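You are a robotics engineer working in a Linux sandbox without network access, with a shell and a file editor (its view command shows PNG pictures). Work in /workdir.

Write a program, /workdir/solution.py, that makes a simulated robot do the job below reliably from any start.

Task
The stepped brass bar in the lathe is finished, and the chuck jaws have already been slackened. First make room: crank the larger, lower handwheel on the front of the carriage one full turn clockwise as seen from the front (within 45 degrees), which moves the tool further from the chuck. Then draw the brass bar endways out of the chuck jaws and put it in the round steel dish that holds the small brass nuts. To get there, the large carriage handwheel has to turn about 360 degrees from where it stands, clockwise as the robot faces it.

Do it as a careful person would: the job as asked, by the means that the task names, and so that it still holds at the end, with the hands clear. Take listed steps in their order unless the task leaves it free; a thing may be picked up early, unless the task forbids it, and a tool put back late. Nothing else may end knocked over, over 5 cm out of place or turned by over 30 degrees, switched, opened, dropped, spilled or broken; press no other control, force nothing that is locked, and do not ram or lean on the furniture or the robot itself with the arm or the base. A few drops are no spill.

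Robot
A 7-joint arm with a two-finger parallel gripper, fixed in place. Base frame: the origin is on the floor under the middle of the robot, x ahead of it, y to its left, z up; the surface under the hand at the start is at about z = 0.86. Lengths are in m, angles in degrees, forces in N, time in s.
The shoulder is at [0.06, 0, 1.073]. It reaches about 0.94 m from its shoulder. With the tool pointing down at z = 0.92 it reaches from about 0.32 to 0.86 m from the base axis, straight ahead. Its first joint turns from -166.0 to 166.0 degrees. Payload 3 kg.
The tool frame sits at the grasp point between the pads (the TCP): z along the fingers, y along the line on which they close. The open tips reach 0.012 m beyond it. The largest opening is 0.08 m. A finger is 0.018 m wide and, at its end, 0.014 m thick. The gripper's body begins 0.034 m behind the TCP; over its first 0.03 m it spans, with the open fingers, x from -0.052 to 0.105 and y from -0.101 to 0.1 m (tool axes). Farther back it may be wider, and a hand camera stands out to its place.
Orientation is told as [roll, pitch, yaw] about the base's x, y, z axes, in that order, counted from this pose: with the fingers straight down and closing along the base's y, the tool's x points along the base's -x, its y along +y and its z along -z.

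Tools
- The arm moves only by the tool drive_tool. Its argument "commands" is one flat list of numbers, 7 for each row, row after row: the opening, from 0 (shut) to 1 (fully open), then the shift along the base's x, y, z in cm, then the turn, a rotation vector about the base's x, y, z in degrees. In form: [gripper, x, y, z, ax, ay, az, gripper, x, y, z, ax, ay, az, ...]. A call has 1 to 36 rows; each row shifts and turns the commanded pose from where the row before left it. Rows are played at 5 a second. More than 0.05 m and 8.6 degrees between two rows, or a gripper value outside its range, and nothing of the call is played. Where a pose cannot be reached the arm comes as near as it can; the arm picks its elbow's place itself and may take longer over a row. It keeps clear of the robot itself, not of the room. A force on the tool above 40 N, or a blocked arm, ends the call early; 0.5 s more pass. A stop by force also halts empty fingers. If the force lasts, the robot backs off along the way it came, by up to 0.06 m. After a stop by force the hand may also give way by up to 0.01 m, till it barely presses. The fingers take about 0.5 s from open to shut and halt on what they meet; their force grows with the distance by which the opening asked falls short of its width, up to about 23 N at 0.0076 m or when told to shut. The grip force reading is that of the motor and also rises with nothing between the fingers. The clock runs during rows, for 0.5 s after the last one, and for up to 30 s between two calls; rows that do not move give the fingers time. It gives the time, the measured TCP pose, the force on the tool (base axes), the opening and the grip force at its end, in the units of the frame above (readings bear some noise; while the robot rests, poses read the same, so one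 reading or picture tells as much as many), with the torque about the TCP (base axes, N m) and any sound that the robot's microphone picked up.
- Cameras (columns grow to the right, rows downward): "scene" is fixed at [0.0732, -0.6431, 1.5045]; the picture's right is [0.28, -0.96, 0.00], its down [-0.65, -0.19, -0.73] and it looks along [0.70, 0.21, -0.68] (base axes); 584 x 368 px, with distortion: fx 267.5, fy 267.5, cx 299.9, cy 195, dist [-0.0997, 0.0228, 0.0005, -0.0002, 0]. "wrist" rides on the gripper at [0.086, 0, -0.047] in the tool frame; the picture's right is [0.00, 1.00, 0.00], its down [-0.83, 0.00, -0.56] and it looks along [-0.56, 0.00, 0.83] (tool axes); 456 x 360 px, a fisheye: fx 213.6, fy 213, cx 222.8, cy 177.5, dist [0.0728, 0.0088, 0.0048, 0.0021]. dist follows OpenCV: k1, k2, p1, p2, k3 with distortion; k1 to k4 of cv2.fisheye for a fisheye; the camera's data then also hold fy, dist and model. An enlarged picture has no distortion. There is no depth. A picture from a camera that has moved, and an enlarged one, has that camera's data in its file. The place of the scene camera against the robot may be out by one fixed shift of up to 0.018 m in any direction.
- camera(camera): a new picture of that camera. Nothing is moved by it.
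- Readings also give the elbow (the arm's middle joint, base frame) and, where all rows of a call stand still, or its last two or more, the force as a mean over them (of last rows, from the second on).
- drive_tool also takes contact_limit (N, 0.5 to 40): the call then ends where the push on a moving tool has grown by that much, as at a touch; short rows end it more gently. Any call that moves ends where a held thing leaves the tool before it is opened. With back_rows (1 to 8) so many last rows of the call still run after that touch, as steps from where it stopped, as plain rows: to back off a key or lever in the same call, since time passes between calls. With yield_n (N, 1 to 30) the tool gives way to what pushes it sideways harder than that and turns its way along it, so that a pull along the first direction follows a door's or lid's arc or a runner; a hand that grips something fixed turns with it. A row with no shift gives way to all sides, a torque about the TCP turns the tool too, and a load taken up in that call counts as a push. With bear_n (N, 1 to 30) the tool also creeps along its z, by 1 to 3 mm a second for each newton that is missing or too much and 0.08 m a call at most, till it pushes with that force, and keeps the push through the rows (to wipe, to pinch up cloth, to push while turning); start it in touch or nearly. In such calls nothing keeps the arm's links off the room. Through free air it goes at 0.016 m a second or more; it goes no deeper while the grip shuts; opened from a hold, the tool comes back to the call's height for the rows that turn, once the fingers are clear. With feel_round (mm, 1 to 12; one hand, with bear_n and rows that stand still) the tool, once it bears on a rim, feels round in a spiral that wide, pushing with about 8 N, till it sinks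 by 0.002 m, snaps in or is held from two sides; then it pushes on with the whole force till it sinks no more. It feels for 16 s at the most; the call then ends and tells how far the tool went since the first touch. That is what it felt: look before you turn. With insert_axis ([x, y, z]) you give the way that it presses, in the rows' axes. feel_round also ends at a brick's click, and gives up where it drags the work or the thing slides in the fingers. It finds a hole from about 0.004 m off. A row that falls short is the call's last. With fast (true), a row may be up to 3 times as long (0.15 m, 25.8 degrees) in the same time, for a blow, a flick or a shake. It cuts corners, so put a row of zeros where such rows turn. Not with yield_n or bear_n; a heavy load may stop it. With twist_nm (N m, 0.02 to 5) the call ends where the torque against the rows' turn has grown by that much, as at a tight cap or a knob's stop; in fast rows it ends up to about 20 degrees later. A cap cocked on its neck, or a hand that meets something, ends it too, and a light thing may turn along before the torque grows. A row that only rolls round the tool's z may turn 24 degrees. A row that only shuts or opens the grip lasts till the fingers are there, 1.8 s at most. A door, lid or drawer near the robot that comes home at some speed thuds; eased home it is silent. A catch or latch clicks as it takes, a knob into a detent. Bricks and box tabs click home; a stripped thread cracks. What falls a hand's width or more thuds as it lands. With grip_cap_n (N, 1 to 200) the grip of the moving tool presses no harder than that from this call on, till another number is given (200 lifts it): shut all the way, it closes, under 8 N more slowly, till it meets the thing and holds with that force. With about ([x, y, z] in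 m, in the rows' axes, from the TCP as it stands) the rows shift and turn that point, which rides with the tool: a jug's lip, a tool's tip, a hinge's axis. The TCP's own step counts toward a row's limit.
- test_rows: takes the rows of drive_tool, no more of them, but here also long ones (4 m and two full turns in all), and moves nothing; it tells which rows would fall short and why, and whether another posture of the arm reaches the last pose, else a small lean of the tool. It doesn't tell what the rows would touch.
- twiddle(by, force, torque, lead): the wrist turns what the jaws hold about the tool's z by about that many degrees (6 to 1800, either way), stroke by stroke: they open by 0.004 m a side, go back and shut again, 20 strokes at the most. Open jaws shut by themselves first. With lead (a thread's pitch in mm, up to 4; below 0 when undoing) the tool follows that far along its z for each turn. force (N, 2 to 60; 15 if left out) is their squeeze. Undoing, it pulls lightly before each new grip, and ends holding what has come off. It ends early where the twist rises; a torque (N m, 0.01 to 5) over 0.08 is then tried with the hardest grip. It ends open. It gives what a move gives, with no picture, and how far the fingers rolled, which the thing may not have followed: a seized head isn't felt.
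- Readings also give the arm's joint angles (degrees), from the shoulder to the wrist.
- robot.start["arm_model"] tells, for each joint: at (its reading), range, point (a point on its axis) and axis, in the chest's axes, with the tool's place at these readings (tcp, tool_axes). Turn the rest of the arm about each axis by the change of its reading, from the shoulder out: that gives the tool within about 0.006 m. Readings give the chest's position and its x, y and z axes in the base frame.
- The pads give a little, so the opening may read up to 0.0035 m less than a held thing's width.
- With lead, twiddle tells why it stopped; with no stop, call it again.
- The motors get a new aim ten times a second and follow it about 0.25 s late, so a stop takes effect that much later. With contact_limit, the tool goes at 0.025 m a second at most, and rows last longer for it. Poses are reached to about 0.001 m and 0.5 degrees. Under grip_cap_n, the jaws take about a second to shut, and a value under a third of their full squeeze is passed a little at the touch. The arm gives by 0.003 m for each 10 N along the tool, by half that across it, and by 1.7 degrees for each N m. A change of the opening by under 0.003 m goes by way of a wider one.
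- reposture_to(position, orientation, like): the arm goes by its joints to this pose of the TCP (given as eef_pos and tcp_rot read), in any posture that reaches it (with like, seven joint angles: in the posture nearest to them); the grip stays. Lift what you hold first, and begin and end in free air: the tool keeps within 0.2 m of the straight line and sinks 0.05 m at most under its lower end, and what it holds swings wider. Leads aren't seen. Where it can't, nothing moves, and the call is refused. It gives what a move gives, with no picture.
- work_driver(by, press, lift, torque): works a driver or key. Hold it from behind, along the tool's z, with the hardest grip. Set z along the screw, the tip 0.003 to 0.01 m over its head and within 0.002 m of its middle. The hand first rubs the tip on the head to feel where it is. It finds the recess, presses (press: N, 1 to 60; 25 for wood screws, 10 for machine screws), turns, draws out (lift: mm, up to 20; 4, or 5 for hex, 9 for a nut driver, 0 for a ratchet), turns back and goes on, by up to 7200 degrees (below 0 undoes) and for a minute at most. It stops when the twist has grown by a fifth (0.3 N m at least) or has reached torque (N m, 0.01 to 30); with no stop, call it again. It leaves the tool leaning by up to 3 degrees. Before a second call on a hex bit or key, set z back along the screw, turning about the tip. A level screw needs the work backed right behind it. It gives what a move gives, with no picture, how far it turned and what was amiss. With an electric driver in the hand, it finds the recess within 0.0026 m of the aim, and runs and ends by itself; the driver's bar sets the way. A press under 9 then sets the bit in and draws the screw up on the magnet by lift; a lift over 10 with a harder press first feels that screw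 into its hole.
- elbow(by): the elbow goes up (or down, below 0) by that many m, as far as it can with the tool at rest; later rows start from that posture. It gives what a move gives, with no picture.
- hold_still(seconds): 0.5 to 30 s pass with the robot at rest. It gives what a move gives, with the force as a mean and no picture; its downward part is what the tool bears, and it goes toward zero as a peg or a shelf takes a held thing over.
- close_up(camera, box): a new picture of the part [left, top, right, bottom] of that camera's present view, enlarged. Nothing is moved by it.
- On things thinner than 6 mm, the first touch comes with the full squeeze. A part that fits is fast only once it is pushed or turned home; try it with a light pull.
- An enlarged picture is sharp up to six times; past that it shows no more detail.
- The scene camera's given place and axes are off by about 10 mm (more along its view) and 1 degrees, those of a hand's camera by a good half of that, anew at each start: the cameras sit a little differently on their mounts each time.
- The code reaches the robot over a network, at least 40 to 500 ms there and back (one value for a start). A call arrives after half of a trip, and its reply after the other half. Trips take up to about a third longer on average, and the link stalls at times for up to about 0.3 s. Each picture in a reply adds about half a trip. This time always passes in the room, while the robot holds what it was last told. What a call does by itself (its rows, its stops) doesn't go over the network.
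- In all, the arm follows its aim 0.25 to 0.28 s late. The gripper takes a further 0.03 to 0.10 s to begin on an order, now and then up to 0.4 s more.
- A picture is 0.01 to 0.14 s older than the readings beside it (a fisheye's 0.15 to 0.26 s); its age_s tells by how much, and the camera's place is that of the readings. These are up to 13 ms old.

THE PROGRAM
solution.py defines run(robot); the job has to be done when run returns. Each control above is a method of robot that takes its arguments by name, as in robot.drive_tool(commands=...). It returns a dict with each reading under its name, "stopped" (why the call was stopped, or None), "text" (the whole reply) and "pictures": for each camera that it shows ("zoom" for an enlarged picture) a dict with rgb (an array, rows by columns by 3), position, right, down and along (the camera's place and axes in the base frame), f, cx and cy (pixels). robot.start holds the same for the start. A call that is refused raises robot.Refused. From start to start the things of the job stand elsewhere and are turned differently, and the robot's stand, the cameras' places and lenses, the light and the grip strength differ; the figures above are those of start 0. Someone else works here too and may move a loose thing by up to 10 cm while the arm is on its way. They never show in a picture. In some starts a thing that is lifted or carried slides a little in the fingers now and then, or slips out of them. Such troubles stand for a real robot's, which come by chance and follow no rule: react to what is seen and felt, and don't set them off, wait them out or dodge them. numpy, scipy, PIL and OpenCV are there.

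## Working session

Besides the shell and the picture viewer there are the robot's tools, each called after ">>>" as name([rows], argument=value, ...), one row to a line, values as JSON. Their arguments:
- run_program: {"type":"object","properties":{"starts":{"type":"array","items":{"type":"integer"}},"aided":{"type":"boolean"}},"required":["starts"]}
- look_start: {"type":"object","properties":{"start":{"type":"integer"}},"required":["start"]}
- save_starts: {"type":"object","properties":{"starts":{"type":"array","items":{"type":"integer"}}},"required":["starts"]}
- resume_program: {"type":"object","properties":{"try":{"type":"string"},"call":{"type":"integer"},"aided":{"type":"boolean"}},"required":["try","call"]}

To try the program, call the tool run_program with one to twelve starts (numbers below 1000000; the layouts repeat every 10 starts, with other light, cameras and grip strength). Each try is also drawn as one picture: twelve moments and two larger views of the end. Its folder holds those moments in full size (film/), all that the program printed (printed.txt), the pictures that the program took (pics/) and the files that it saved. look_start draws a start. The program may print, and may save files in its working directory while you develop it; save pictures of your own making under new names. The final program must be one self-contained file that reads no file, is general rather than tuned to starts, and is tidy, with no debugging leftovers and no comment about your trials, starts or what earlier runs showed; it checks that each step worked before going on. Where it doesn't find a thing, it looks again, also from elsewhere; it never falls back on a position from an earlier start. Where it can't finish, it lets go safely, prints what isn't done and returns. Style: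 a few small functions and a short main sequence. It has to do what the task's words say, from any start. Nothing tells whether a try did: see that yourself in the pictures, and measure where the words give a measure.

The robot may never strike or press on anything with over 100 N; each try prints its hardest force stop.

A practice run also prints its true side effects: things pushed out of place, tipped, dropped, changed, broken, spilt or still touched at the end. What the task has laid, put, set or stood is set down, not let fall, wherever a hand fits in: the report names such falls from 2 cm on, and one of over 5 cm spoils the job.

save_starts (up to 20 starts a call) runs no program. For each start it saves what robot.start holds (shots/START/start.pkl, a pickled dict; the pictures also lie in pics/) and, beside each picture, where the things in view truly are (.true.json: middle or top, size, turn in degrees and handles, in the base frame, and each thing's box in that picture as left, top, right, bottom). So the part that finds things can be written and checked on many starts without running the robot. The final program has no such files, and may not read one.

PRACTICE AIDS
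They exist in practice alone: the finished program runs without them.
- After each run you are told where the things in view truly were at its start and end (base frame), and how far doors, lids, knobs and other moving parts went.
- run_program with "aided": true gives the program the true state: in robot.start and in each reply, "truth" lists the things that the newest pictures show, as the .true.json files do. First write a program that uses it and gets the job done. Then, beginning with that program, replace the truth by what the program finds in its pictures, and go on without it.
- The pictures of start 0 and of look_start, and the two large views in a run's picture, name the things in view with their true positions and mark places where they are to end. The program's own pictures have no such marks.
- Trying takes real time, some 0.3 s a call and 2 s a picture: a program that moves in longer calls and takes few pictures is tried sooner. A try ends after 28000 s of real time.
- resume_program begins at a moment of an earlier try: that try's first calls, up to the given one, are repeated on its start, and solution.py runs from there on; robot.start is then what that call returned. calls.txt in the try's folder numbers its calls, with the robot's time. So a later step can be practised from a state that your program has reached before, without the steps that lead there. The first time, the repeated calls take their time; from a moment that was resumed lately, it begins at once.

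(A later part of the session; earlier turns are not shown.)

```bash
cd /workdir && cp dev/main.py solution.py && wc -l solution.py && cat solution.py
```

```text
686 solution.py
"""Cranks the lathe's carriage back one turn, then moves the brass bar from the chuck to the dish.

The lathe's frame has its origin on the floor under the large handwheel's pivot, x pointing into
the lathe and y along the bed towards the chuck. Lengths are in m, angles in degrees.
"""
from contextlib import suppress
from itertools import combinations, product

import cv2
import numpy as np
from scipy import ndimage
from scipy.optimize import least_squares
from scipy.spatial.transform import Rotation

X, Y, Z = np.eye(3)
DOWN = np.diag([-1.0, 1.0, -1.0])
FULL_OPENING = 0.08
FINGERTIP = 0.012

BENCH = 0.86
TRAY_FRONT = -0.094
STOP_BUTTON = np.array([-0.013, 0.357, 0.932])
BUTTON_SPACING = 0.08
WHEEL = np.array([-0.0237, 0.0, 0.918])
SMALL_WHEEL = np.array([-0.0571, -0.0131, 0.9974])
HANDLE_RADIUS = 0.034
HANDLE_GRIP = -0.055
TRAVEL_PER_TURN = 0.02
BAR_TIP = np.array([0.124, 0.1725, 1.051])
CHUCK_FACE = 0.0443
DISH_RIM = 0.901
DISH_RADIUS = 0.0735
NUT_TOP = 0.883

# Hand postures that keep the camera off the small wheel and the gripper off the tray. Columns:
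# handle angle, dip, lean, heading, and the handle's place between the pads (tool x, tool z).
CRANK_POSTURES = np.array([
    (0, 9, -3, 5, 0.001, 0.003),
    (30, 9, 3, 5, 0.0, 0.003),
    (60, 12, 18, 5, 0.0, 0.003),
    (90, 20, 27, 5, -0.001, 0.004),
    (120, 25, 23, 12, -0.0015, 0.005),
    (150, 28, 20, 19, -0.0025, 0.006),
    (165, 35, 26, 20, -0.003, 0.006),
    (180, 36, 23, 20, -0.0025, 0.006),
    (210, 33, 16, 14, -0.001, 0.005),
    (240, 26, 9, 8, 0.0, 0.004),
    (270, 17, 3, 5, 0.0, 0.003),
    (315, 11, -3, 5, 0.0, 0.003),
])


class GiveUp(Exception):
    """A step could not be completed."""


class Dropped(GiveUp):
    """The bar is no longer between the fingers."""


def turn(axis, degrees):
    return Rotation.from_rotvec(np.radians(degrees) * axis).as_matrix()


def bearing(vector):
    return np.degrees(np.arctan2(vector[1], vector[0]))


def wrapped(degrees):
    return (degrees + 180) % 360 - 180


def unit(vectors):
    return vectors / np.linalg.norm(vectors, axis=-1, keepdims=True)


class Frame:
    """An upright frame: an origin and a yaw in the base frame."""

    def __init__(self, origin, yaw=0.0):
        self.origin, self.yaw, self.axes = np.asarray(origin, float), yaw, turn(Z, yaw)

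    def __call__(self, points):
        return self.origin + np.asarray(points) @ self.axes.T

    def local(self, points):
        return (points - self.origin) @ self.axes

    def shifted(self, offset):
        return Frame(self(offset), self.yaw)


class View:
    """A picture together with the camera that took it."""

    def __init__(self, picture, position=None):
        self.picture = picture
        self.rgb = np.asarray(picture["rgb"], np.float32)
        self.position = np.array(picture["position"] if position is None else position, float)
        axes = np.column_stack([picture[name] for name in ("right", "down", "along")])
        self.axes = Rotation.from_matrix(axes).as_matrix()
        self.centre = np.array([picture["cx"], picture["cy"]])
        self.focal = np.array([picture["f"], picture.get("fy", picture["f"])])

    def corrected(self, error):
        """The same view with the camera's mounting error (shift, rotation vector) taken out."""
        view = View(self.picture, self.position + self.axes @ error[:3])
        view.axes = self.axes @ Rotation.from_rotvec(error[3:]).as_matrix()
        return view

    def lens(self, rays):
        """Pixels at which rays, given in the camera's axes, are seen."""
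        if self.picture.get("model") != "fisheye":
            return self.centre + self.focal * rays[..., :2] / np.maximum(rays[..., 2:], 1e-4)
        side = np.linalg.norm(rays[..., :2], axis=-1, keepdims=True) + 1e-9
        angle = np.arctan2(side, rays[..., 2:])
        radius = angle * np.polyval([*self.picture["dist"][::-1], 1], angle ** 2)
        return self.centre + self.focal * rays[..., :2] * radius / side

    def pixels(self, points):
        return self.lens((points - self.position) @ self.axes)

    def colours(self, points):
        """Red, green and blue at these points; zero outside the picture."""
        u, v = np.moveaxis(self.pixels(points), -1, 0)
        return [ndimage.map_coordinates(self.rgb[..., k], [v, u], order=1) for k in range(3)]


class Arm:
    """Moves the tool to absolute poses and takes pictures with the hand camera."""

    def __init__(self, robot):
        self.robot, self.opening = robot, FULL_OPENING
        self.read(robot.start, resync=True)
        self.camera = View(robot.start["pictures"]["wrist"])
        self.mount = (self.camera.position - self.position) @ self.axes, self.axes.T @ self.camera.axes
        self.camera_error = np.zeros(6)

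    def read(self, reply, resync=False):
        self.position, self.width = np.array(reply["eef_pos"]), reply["gripper_width"]
        self.axes = Rotation.from_euler("xyz", reply["tcp_rot"], degrees=True).as_matrix() @ DOWN
        self.joints, self.force = reply["joint angles"], np.array(reply["force"])
        self.stopped = bool(reply.get("stopped"))
        arrived = not self.stopped and "out of reach" not in reply.get("text", "")
        if resync or not arrived:
            self.aim = self.position, self.axes
        return arrived

    def rows(self, poses, step):
        rows, (position, axes) = [], self.aim
        for next_position, next_axes in poses:
            shift = next_position - position
            spin = Rotation.from_matrix(next_axes @ axes.T).as_rotvec(degrees=True)
            count = int(max(np.linalg.norm(shift) / step, np.linalg.norm(spin) / 8)) + 1
            row = [self.opening / FULL_OPENING, *(100 * shift / count), *(spin / count)]
            rows += [[float(value) for value in row]] * count
            position, axes = next_position, next_axes
        return rows

    def reaches(self, poses):
        rows = self.rows(poses, 0.04)[:36]
        return "would fall short" not in self.robot.test_rows(commands=sum(rows, []))["text"]

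    def follow(self, poses, step=0.04, **limits):
        """Goes through the poses; tells whether it did so without being stopped."""
        rows, self.aim = self.rows(poses, step), poses[-1]
        for first in range(0, len(rows), 36):
            reply = self.robot.drive_tool(commands=sum(rows[first:first + 36], []), **limits)
            if not self.read(reply):
                return False
        return True

    def move(self, position, axes=None, **limits):
        return self.follow([(position, self.aim[1] if axes is None else axes)], **limits)

    def travel(self, position, axes=None, **limits):
        """A move through free air, which nothing may stop."""
        self.move(position, axes, **limits)
        if self.stopped:
            raise GiveUp("the arm was stopped on its way")

    def fingers(self, opening, **limits):
        self.opening = opening
        self.follow([self.aim], **limits)

    def holds_bar(self):
        return self.opening == 0 and 0.003 < self.width < 0.013

    def carry(self, position, axes=None, **limits):
        """A move during which shut fingers must keep the bar; tells whether it arrived."""
        arrived = self.move(position, axes, **limits)
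        if self.opening == 0 and not arrived:
            self.fingers(0)
        if self.opening == 0 and not self.holds_bar():
            raise Dropped("the bar is not between the fingers")
        return arrived

    def reposture(self, position, axes, like):
        angles = Rotation.from_matrix(axes @ DOWN).as_euler("xyz", degrees=True)
        self.aim = position, axes
        self.read(self.robot.reposture_to(position=position.tolist(), orientation=angles.tolist(),
                                          like=[float(angle) for angle in like]))

    def look(self, target=None, half=130):
        """The hand camera's whole picture, or an enlarged part of it around a point."""
        self.read(self.robot.hold_still(seconds=0.5))
        if target is None:
            picture = self.robot.camera(camera="wrist")["pictures"]["wrist"]
        else:
            ray = ((target - self.position) @ self.axes - self.mount[0]) @ self.mount[1]
            size = np.array(self.camera.rgb.shape[1::-1])
            u, v = np.clip(self.camera.lens(ray), half, size - half).astype(int).tolist()
            box = [u - half, v - half, u + half, v + half]
            picture = self.robot.close_up(camera="wrist", box=box)["pictures"]["zoom"]
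        return View(picture, self.position + self.axes @ self.mount[0]).corrected(self.camera_error)

    def facing(self, eye, target, roll=0.0):
        """The tool pose that puts the hand camera at the eye point, looking at the target."""
        along = unit(target - eye)
        right = unit(np.cross(Z, along))
        camera = turn(along, roll) @ np.column_stack([right, np.cross(along, right), along])
        axes = camera @ self.mount[1].T
        return eye - axes @ self.mount[0], axes


def grid(centre, half, step):
    """A level square of points around a centre."""
    line = np.arange(-half, half + step / 2, step)
    x, y = np.meshgrid(line, line, indexing="ij")
    return centre + np.stack([x, y, 0 * x], -1)


def find_tray_edge(views):
    """A frame on the line where the wooden bench meets the front of the lathe's blue tray."""
    found = []
    for view in views:
        points = grid(np.r_[view.position[:2], BENCH + 0.003], 0.7, 0.003)
        red, _, blue = view.colours(points)
        tray, wood = blue > 1.35 * red + 5, red > 1.15 * blue + 3
        found.append(points[ndimage.maximum_filter(tray, 7) & ndimage.maximum_filter(wood, 7)])
    points, best = np.vstack(found), (0,)
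    for yaw in np.arange(-180, 180, 0.5):
        counts, edges = np.histogram(points @ turn(Z, yaw)[:, 0], np.arange(0.2, 1.2, 0.004))
        best = max(best, (counts.max(), yaw, edges[counts.argmax()] + 0.002))
    if best[0] < 60:
        return None
    edge = Frame(turn(Z, best[1]) @ [best[2], 0, 0], best[1])
    for band in (0.02, 0.012, 0.012):
        x, y, _ = edge.local(points).T
        slope, offset = np.polyfit(y[abs(x) < band], x[abs(x) < band], 1)
        edge = Frame(edge([offset, 0, 0]), edge.yaw - np.degrees(np.arctan(slope)))
    return edge


def find_lathe(views):
    """The lathe's frame, roughly: from the tray's edge and the red and green buttons behind it."""
    edge = find_tray_edge(views)
    if edge is None:
        return None
    y = np.arange(-1, 1, 0.002)
    x = STOP_BUTTON[0] - TRAY_FRONT + np.arange(-0.012, 0.013, 0.002)
    spots = np.stack(np.meshgrid(x, y, STOP_BUTTON[2]), -1)[:, :, 0]
    score = 0
    for view in views:
        red, green, blue = ndimage.gaussian_filter(view.colours(edge(spots)), (0, 2, 2))
        redness = ((red - np.maximum(green, blue)) / (red + 20)).max(1)
        red, green, blue = ndimage.gaussian_filter(view.colours(edge(spots + BUTTON_SPACING * Y)), (0, 2, 2))
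        greenness = ((green - (red + blue) / 2) / (green + 20)).max(1)
        score = score + np.clip(redness - 0.2, 0, 1) * np.clip(greenness - 0.1, 0, 1)
    if score.max() < 0.01:
        return None
    return edge.shifted([-TRAY_FRONT, y[score.argmax()] - STOP_BUTTON[1], 0])


def camera_error(views):
    """The hand camera's mounting error, from features that several views share."""
    sift, features, pairs = cv2.SIFT_create(contrastThreshold=0.01), [], []
    for view in views:
        keys, codes = sift.detectAndCompute(cv2.cvtColor(view.rgb.astype(np.uint8), cv2.COLOR_RGB2GRAY), None)
        flat = (np.array([key.pt for key in keys]) - view.centre) / view.focal
        features.append((view, unit(np.c_[flat, np.ones(len(flat))]), codes))
    for (one, rays, codes), (other, other_rays, other_codes) in combinations(features, 2):
        matches = [best for best, second in cv2.BFMatcher().knnMatch(codes, other_codes, 2)
                   if best.distance < 0.7 * second.distance]
        if len(matches) > 12:
            pairs.append((one, rays[[match.queryIdx for match in matches]],
                          other, other_rays[[match.trainIdx for match in matches]]))

    def misses(error):
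        spin, out = Rotation.from_rotvec(error[3:]).as_matrix(), [0.02 * error]
        for one, rays, other, other_rays in pairs:
            base = one.position - other.position + (one.axes - other.axes) @ error[:3]
            a, b = rays @ (one.axes @ spin).T, other_rays @ (other.axes @ spin).T
            plane_a, plane_b = np.cross(base, a), np.cross(base, b)
            out.append((plane_a * b).sum(1) / np.sqrt((plane_a ** 2 + plane_b ** 2).sum(1)))
        return np.concatenate(out)

    error = np.zeros(6)
    for scale in (0.02, 0.005, 0.001):
        fit = least_squares(misses, error, loss="cauchy", f_scale=scale, x_scale=0.01)
        error = fit.x
    return error if (abs(fit.fun) < 0.002).sum() > 150 else None


def ring(centre, axis, radius, thickness=0.0):
    """A hoop as a tube: points on its middle line, its direction there, and half its thickness."""
    spokes = np.array([turn(axis, angle) @ np.roll(axis, 1) for angle in range(0, 360, 6)])
    return centre + radius * spokes, np.cross(axis, spokes), thickness


def rod(start, end, thickness=0.0, count=12):
    points = np.linspace(start, end, count)
    return points, np.tile(unit(points[-1] - points[0]), (count, 1)), thickness


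def outline_strength(views, frame, tubes, offsets, blur):
    """How sharply the pictures change across the tubes' outlines, for each offset of the tubes."""
    strengths = []
    for view, (middles, directions, thickness) in product(views, tubes):
        middles, directions = frame(middles), directions @ frame.axes.T
        across = np.cross(directions, middles - view.position)
        half = thickness / np.sqrt(1 - thickness ** 2 / (across ** 2).sum(1, keepdims=True))
        middles = middles + (offsets @ frame.axes.T)[:, None]
        for side in (unit(across), -unit(across)):
            outside, inside = (np.array(view.colours(middles + side * (half + step))) for step in (blur, -blur))
            contrast = abs(outside - inside).sum(0) / ((outside + inside).sum(0) + 30)
            strengths.append(np.minimum(contrast, 0.3) * (outside.any(0) & inside.any(0)))
    return np.hstack(strengths).mean(1)


def fit_outline(views, frame, tubes, reach):
    """The frame, shifted by up to reach along its axes, in which the tubes fit the pictures best."""
    for step in (0.0015, 0.0004):
        offsets = np.array(list(product(*(step * np.arange(-n, n + 1) for n in np.ceil(np.array(reach) / step)))))
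        strength = outline_strength(views, frame, tubes, offsets, max(step, 0.0007))
        frame, reach = frame.shifted(offsets[strength.argmax()]), np.minimum(reach, 0.0015)
    return frame, strength.max()


def handle_spot(angle, depth=HANDLE_GRIP):
    """Where the crank handle is with the wheel turned clockwise from handle-up, seen from the front."""
< truncated lines 344-373 >
...(np.median(yellow))
        score = 0.75 * ndimage.minimum_filter(yellow, (27, 1)) + 0.25 * mean - beside
        score[np.linalg.norm(points - centre, axis=-1) > half] = -np.inf
        i, j = np.unravel_index(score.argmax(), score.shape)
        ahead, behind = (abs(row[j] - row[[j - 6, j + 6]].mean()) for row in yellow[[i + 27, i - 27]])
        towards_grey_end = np.sign(ahead - behind) * X
        found.append((score[i, j], Frame(points[i, j], yaw).shifted(0.009 * towards_grey_end)))
    score, bar = max(found, key=lambda pair: pair[0])
    return bar if score > 0.09 else None


def locate_lathe(arm):
    """Looks around from above until the lathe is seen."""
    views = [arm.camera]
    edge, lathe = find_tray_edge(views), find_lathe(views)
    directions = ([edge.yaw] if edge else []) + [0, 50, 100, 0, -50, -100]
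    arm.travel(np.r_[arm.position[:2], max(arm.position[2], 1.28)])
    while lathe is None:
        if not directions:
            raise GiveUp("the lathe was not found")
        heading = turn(Z, directions.pop(0))
        arm.travel(heading @ [0.42, 0, 1.3], heading @ DOWN)
        views.append(arm.look())
        lathe = find_lathe(views)
    return lathe


def survey(arm, lathe):
    """Calibrates the hand camera on views of the bench, and finds the lathe more exactly."""
    views = []
    for place in (lathe, lathe.shifted([0.03, 0.08, 0.02])):
        for eye, target, roll in (([-0.25, 0.2, 1.25], [-0.08, 0.2, BENCH], 0),
                                  ([-0.27, 0.05, 1.2], [-0.08, 0.1, BENCH], 60),
                                  ([-0.18, 0.15, 1.2], [-0.06, 0.1, BENCH], -60),
                                  ([-0.32, 0.1, 1.1], [-0.03, 0.05, 0.9], 0)):
            arm.travel(*arm.facing(place(eye), place(target), roll))
            views.append(arm.look(place(target)))
        error = camera_error(views)
        if error is not None:
            arm.camera_error = error
            return find_lathe([view.corrected(error) for view in views]) or lathe
    raise GiveUp("the hand camera could not be calibrated")


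def level_hand(lathe, dip, heading, lean=0):
    """Fingers towards the lathe's front with the camera on top, headed as the wrist's range allows."""
    heading = max(heading, wrapped(bearing(lathe.origin) - lathe.yaw) + 17)
    return (lathe.axes @ turn(Z, heading) @ turn(Y, dip) @ turn(X, -lean)
            @ turn(Y, -90) @ turn(Z, 180) @ DOWN)


def see_wheel(arm, carriage, reach):
    """The carriage's frame and the handle's angle, from the front of the large wheel."""
    rims = [ring(WHEEL, X, 0.0365, 0.004), ring(SMALL_WHEEL, X, 0.026, 0.004)]
    for places in (((-0.19, -0.11, 0.94), (-0.19, -0.03, 0.94)), ((-0.2, -0.13, 0.96), (-0.18, -0.05, 0.96))):
        views = []
        for place, heading in zip(places, (30, 10)):
            arm.travel(carriage(place), level_hand(carriage, 10, heading))
            views.append(arm.look(carriage([-0.03, 0, 0.945]), 90))
        found, strength = fit_outline(views, carriage, rims, reach)
        if strength > 0.09:
            return found, handle_angle(views, found)
        reach = np.maximum(reach, 0.016)
    raise GiveUp("the carriage handwheel was not found")


def crank_pose(lathe, start, angle, middle):
    """The tool's pose on the handle at this angle, within the stroke that passes `middle`."""
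    def posture(at):
        return [np.interp(at, CRANK_POSTURES[:, 0], column, period=360) for column in CRANK_POSTURES.T[1:]]
    dip, lean, _, x, z = posture(angle)
    axes = level_hand(lathe, dip, posture(middle)[2], lean)
    rolled = 0.0055 * np.radians(angle - middle) * np.sin(np.radians(middle))
    handle = lathe(handle_spot(angle) - TRAVEL_PER_TURN * (angle - start) / 360 * Y)
    return handle - axes @ [x + rolled, 0, z], axes


def clear_of_handle(lathe, position, axes):
    """The pose from which the open fingers slide onto the handle."""
    return position - 0.075 * unit(lathe.axes @ X + axes[2, 2] * Z), axes


def work_handle(arm, lathe, start, angle):
    """Turns the wheel on to one turn past its start. The handle doesn't revolve, hence short strokes."""
    stops = np.linspace(angle, start + 360, int(np.ceil((start + 360 - angle) / 30)) + 1)
    arm.fingers(0.028)
    first = crank_pose(lathe, start, angle, stops[:2].mean())
    if arm.move(*clear_of_handle(lathe, *first)) and arm.move(*first, contact_limit=6):
        for begin, end in zip(stops, stops[1:]):
            poses = [crank_pose(lathe, start, at, (begin + end) / 2) for at in np.linspace(begin, end + 3, 8)]
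            if not arm.move(*poses[0]):
                break
            arm.fingers(0, grip_cap_n=6)
            going = 0.010 < arm.width < 0.025 and arm.follow(poses[1:]) and np.linalg.norm(arm.force) < 15
            arm.fingers(0.028)
            if not going:
                break
    arm.move(*clear_of_handle(lathe, *arm.aim), step=0.015)


def crank(arm, lathe):
    """Cranks the large wheel one turn clockwise; returns the lathe's exact frame."""
    arm.travel(lathe([-0.2, 0.05, 1.25]), lathe.axes @ DOWN)
    arm.reposture(lathe([-0.15, 0, 1.12]), level_hand(lathe, 20, 25),
                  [bearing(lathe.origin) + 10, 10, -25, 135, 130, 60, 38])
    lathe, start = see_wheel(arm, lathe, [0.007, 0.008, 0.004])
    turned = 0
    for _ in range(8):
        work_handle(arm, lathe, start, start + turned)
        carriage, angle = see_wheel(arm, lathe.shifted(-TRAVEL_PER_TURN / 2 * Y), [0.002, 0.016, 0.002])
        by_travel = -360 * lathe.local(carriage.origin)[1] / TRAVEL_PER_TURN
        turned = by_travel + wrapped(angle - start - by_travel)
        if turned > 340:
            break
    arm.travel(lathe([-0.17, 0, 1.15]), level_hand(lathe, 20, 25))
    if abs(turned - 360) > 40:
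        raise GiveUp(f"the handwheel has turned {turned:.0f} degrees")
    return lathe


def hand_over_chuck(lathe, lean, tilt):
    """Fingers down and closing across the bar, the camera on the chuck's side."""
    return lathe.axes @ turn(Y, -tilt) @ turn(X, lean) @ turn(Z, -90) @ DOWN


def see_bar_tip(arm, lathe):
    """A frame at the tip of the bar in the chuck."""
    bar = [rod(0.0015 * Y, 0.0165 * Y, 0.003), ring(-0.0005 * Y, Y, 0.003)]
    chuck = [rod((CHUCK_FACE + 0.003) * Y, (CHUCK_FACE + 0.028) * Y, 0.055, 30), ring(CHUCK_FACE * Y, Y, 0.055)]
    guess = lathe.shifted(BAR_TIP)
    for reach, back in ((0.004, 0.0425), (0.012, 0.06)):
        views = []
        for x, tilt in ((-0.144, 45), (-0.039, 16)):
            arm.travel(guess([x, -back, 0.14]), hand_over_chuck(lathe, 5, tilt))
            views.append(arm.look(guess(0.0275 * Y), 70))
        tip, _ = fit_outline(views, guess, bar + chuck, [reach, reach, 0])
        if fit_outline(views, tip, bar, [0.001] * 3)[1] > 0.11:
            return tip
    raise GiveUp("the bar was not found in the chuck")


def pull_bar(arm, grip, goal):
    """Grips the bar and pulls it to the goal, giving way to side loads where it catches."""
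    arm.fingers(0.022)
    if not any(arm.move(grip, contact_limit=5) for _ in range(2)):
        raise GiveUp("the fingers met something on their way to the bar")
    arm.fingers(0, grip_cap_n=200)
    for _ in range(8):
        give = np.clip(0.0004 * arm.force @ arm.axes[:, 1], -0.002, 0.002) * arm.axes[:, 1]
        goal = goal + give
        arm.carry(arm.aim[0] + give)
        if arm.carry(goal, contact_limit=20):
            return
    arm.move(grip, contact_limit=20)
    arm.fingers(0.022)
    raise GiveUp("the bar is stuck in the chuck")


def draw_bar(arm, lathe):
    """Draws the bar part way by its free end, then all the way with a grip at its middle."""
    direction, axes = bearing(lathe(BAR_TIP)), hand_over_chuck(lathe, 10, 16)
    arm.reposture(lathe([-0.05, 0.1, 1.25]), axes, [direction, 10, 0, 95, 5, 65, direction - lathe.yaw + 85])
    for _ in range(3):
        arm.fingers(0.03)
        grip = see_bar_tip(arm, lathe).shifted(0.0135 * Y - 0.005 * axes[:, 2] @ lathe.axes)
        arm.travel(grip.origin - 0.05 * axes[:, 2], axes)
        with suppress(Dropped):
            pull_bar(arm, grip.origin, grip(-0.026 * Y))
            break
    else:
        raise GiveUp("the fingers got no hold on the bar")
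    pull_bar(arm, grip.origin, grip(-0.046 * Y))


def withdraw(arm, lathe):
    """Takes the hand straight up, then out in front of the lathe."""
    x, y, _ = lathe.local(arm.aim[0])
    for place in (lathe([x, y, 1.105]), lathe([min(x, -0.15), y, 1.105])):
        if not any(arm.carry(place) or not arm.stopped for _ in range(2)):
            raise GiveUp("the hand could not be withdrawn")


def dish_rim():
    return [ring(DISH_RIM * Z, Z, DISH_RADIUS, 0.0008)]


def see_dish(arm, lathe):
    """The dish's frame and a close view of it."""
    offsets = np.array(list(product(np.arange(-0.44, -0.145, 0.005), np.arange(-0.3, 0.3, 0.005), [0])))
    for y in (0.3, 0.1, 0.45, -0.1):
        arm.carry(lathe([-0.26, y, 1.14]), lathe.axes @ DOWN)
        strength = outline_strength([arm.look()], lathe.shifted(y * Y), dish_rim(), offsets, 0.005)
        dish = lathe.shifted(y * Y + offsets[strength.argmax()])
        arm.carry(dish([0.045, 0, 1.045]))
        view = arm.look(dish(NUT_TOP * Z), 110)
        dish, strength = fit_outline([view], dish, dish_rim(), [0.01, 0.01, 0])
        if strength > 0.09 and 200 < len(brass_spots(view, dish)) < 2000:
            return dish, view
    raise GiveUp("the dish with the nuts was not found")


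def release_pose(arm, dish, nuts):
    """The tool's pose that lays the bar beside the nuts, with the fingertips just above them."""
    poses = []
    for yaw, side, lean in product(range(-100, 101, 4), (-1, 1), (0, 10, 20)):
        chord = Frame(dish.origin, bearing(dish.origin) + yaw)
        taken = (side * chord.local(nuts)[:, 1]).max()
        distance = np.clip(taken + 0.01, 0.025, 0.039)
        position = chord([0, side * distance, NUT_TOP + 0.002 + FINGERTIP + 0.0001 * lean])
        merit = min(distance - taken, 0.0095) - taken / 4 - lean / 5000 + np.hypot(*position[:2]) / 200
        poses.append((merit, position, chord.axes @ turn(Y, lean) @ DOWN))
    for _, position, axes in sorted(poses, key=lambda pose: -pose[0]):
        if arm.reaches([(position + 0.05 * Z, axes), (position, axes)]):
            return position, axes
    raise GiveUp("the dish is out of reach")


def lay_in_dish(arm, lathe):
    """Lowers the bar into the dish, after a last look that the dish still stands there."""
    for touch in (3, 5, 7, 9, 11):
        withdraw(arm, lathe)
        dish, view = see_dish(arm, lathe)
        position, axes = release_pose(arm, dish, brass_spots(view, dish))
        if not arm.carry(position + 0.05 * Z, axes):
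            continue
        again, strength = fit_outline([arm.look(dish(NUT_TOP * Z))], dish, dish_rim(), [0.008, 0.008, 0])
        if strength > 0.08 and np.linalg.norm(again.origin - dish.origin) < 0.005:
            if not arm.carry(position, contact_limit=touch):
                arm.carry(arm.aim[0] + 0.002 * Z)
            if arm.position[2] < position[2] + 0.01:
                arm.fingers(0.014)
                arm.travel(arm.aim[0] + 0.04 * Z, step=0.01)
                return
    raise GiveUp("the bar could not be lowered into the dish")


def search_bench(arm, lathe):
    """Looks for the fallen bar on the bench and the tray. The views overlap because of glare."""
    for y in (0.15, 0.35, 0.05, 0.25, -0.1):
        spot = lathe([-0.21, y, BENCH + 0.006])
        arm.travel(*arm.facing(lathe([-0.27, y, 1.2]), spot))
        bar = find_bar(arm.look(spot), spot, 0.21)
        if bar:
            arm.travel(*arm.facing(bar.origin + lathe.axes @ [-0.09, 0, 0.25], bar.origin))
            bar = find_bar(arm.look(bar.origin, 80), bar.origin, 0.04)
        if bar:
            return bar
    raise GiveUp("the bar was not found in the dish or on the bench")


def has_room(lathe, dish, position, axes):
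    """Whether the hand, lowered here, keeps off the dish and the lathe's carriage, bed and headstock."""
    fingers = [*product((-0.012, 0.012), (-0.036, 0, 0.036), [0])]
    body = [*product((-0.03, 0.03), (-0.1, 0, 0.1), [0]), (-0.055, 0, 0), (0.12, 0, 0)]
    from_dish = np.linalg.norm(dish.local(position + np.array(fingers) @ axes.T)[:, :2], axis=1)
    x, y, _ = lathe.local(position + np.array(body) @ axes.T).T
    front = np.interp(y, [0.05, 0.07, 0.25, 0.27, 0.54, 0.56], [-0.1, 0, 0, -0.045, -0.045, -0.16])
    return from_dish.min() > DISH_RADIUS + 0.002 and (x < front).all()


def pick_up(arm, lathe, dish, bar):
    """Grips the bar where it lies on the bench or on the tray, as near its middle as there is room."""
    floor = BENCH + (0.002 if lathe.local(bar.origin)[0] > TRAY_FRONT else 0)
    outward = bearing(bar.origin)
    yaws = sorted(wrapped(bar.yaw - outward + np.array([0, 180])), key=abs)
    for slide, yaw in product((0, 0.01, -0.01, 0.02, -0.02), yaws):
        grip, axes = np.r_[bar(slide * X)[:2], floor + 0.002 + FINGERTIP], turn(Z, outward + yaw) @ DOWN
        above = np.r_[grip[:2], arm.aim[0][2]]
        if abs(yaw) < 130 and has_room(lathe, dish, grip, axes) and arm.reaches([(above, axes), (grip, axes)]):
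            arm.fingers(0.024)
            arm.travel(above, axes)
            arm.travel(grip + 0.06 * Z)
            arm.move(grip, contact_limit=3)
            arm.fingers(0)
            return
    raise GiveUp("the bar has fallen where the hand has no room")


def deliver(arm, lathe):
    """Lays the bar in the dish and sees that it lies there; a fallen bar is picked up again."""
    for _ in range(5):
        with suppress(Dropped):
            lay_in_dish(arm, lathe)
        arm.fingers(FULL_OPENING)
        withdraw(arm, lathe)
        dish, view = see_dish(arm, lathe)
        bar = find_bar(view, dish((NUT_TOP - 0.005) * Z), 0.06) or search_bench(arm, lathe)
        if np.linalg.norm(dish.local(bar.origin)[:2]) < DISH_RADIUS - 0.01:
            return
        pick_up(arm, lathe, dish, bar)
    raise GiveUp("the bar did not stay in the fingers")


def let_go(arm, lathe):
    """Sets a held bar down on the free bench, opens the fingers and lifts the hand."""
    if arm.holds_bar():
        with suppress(GiveUp):
            withdraw(arm, lathe)
            arm.travel(lathe([-0.21, 0.02, 1.0]), lathe.axes @ DOWN)
            arm.move(lathe([-0.21, 0.02, BENCH + 0.004 + FINGERTIP]), contact_limit=3)
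    arm.fingers(0.03)
    arm.move(arm.aim[0] + 0.08 * Z, contact_limit=5)


def run(robot):
    arm, lathe = Arm(robot), None
    to_do = ["crank the handwheel one turn", "draw the bar out of the chuck", "lay the bar in the dish"]
    try:
        lathe = crank(arm, survey(arm, locate_lathe(arm)))
        to_do.pop(0)
        draw_bar(arm, lathe)
        to_do.pop(0)
        deliver(arm, lathe)
    except (GiveUp, robot.Refused) as trouble:
        let_go(arm, lathe)
        print(f"Not done: {'; '.join(to_do)}. Reason: {trouble}.")
```

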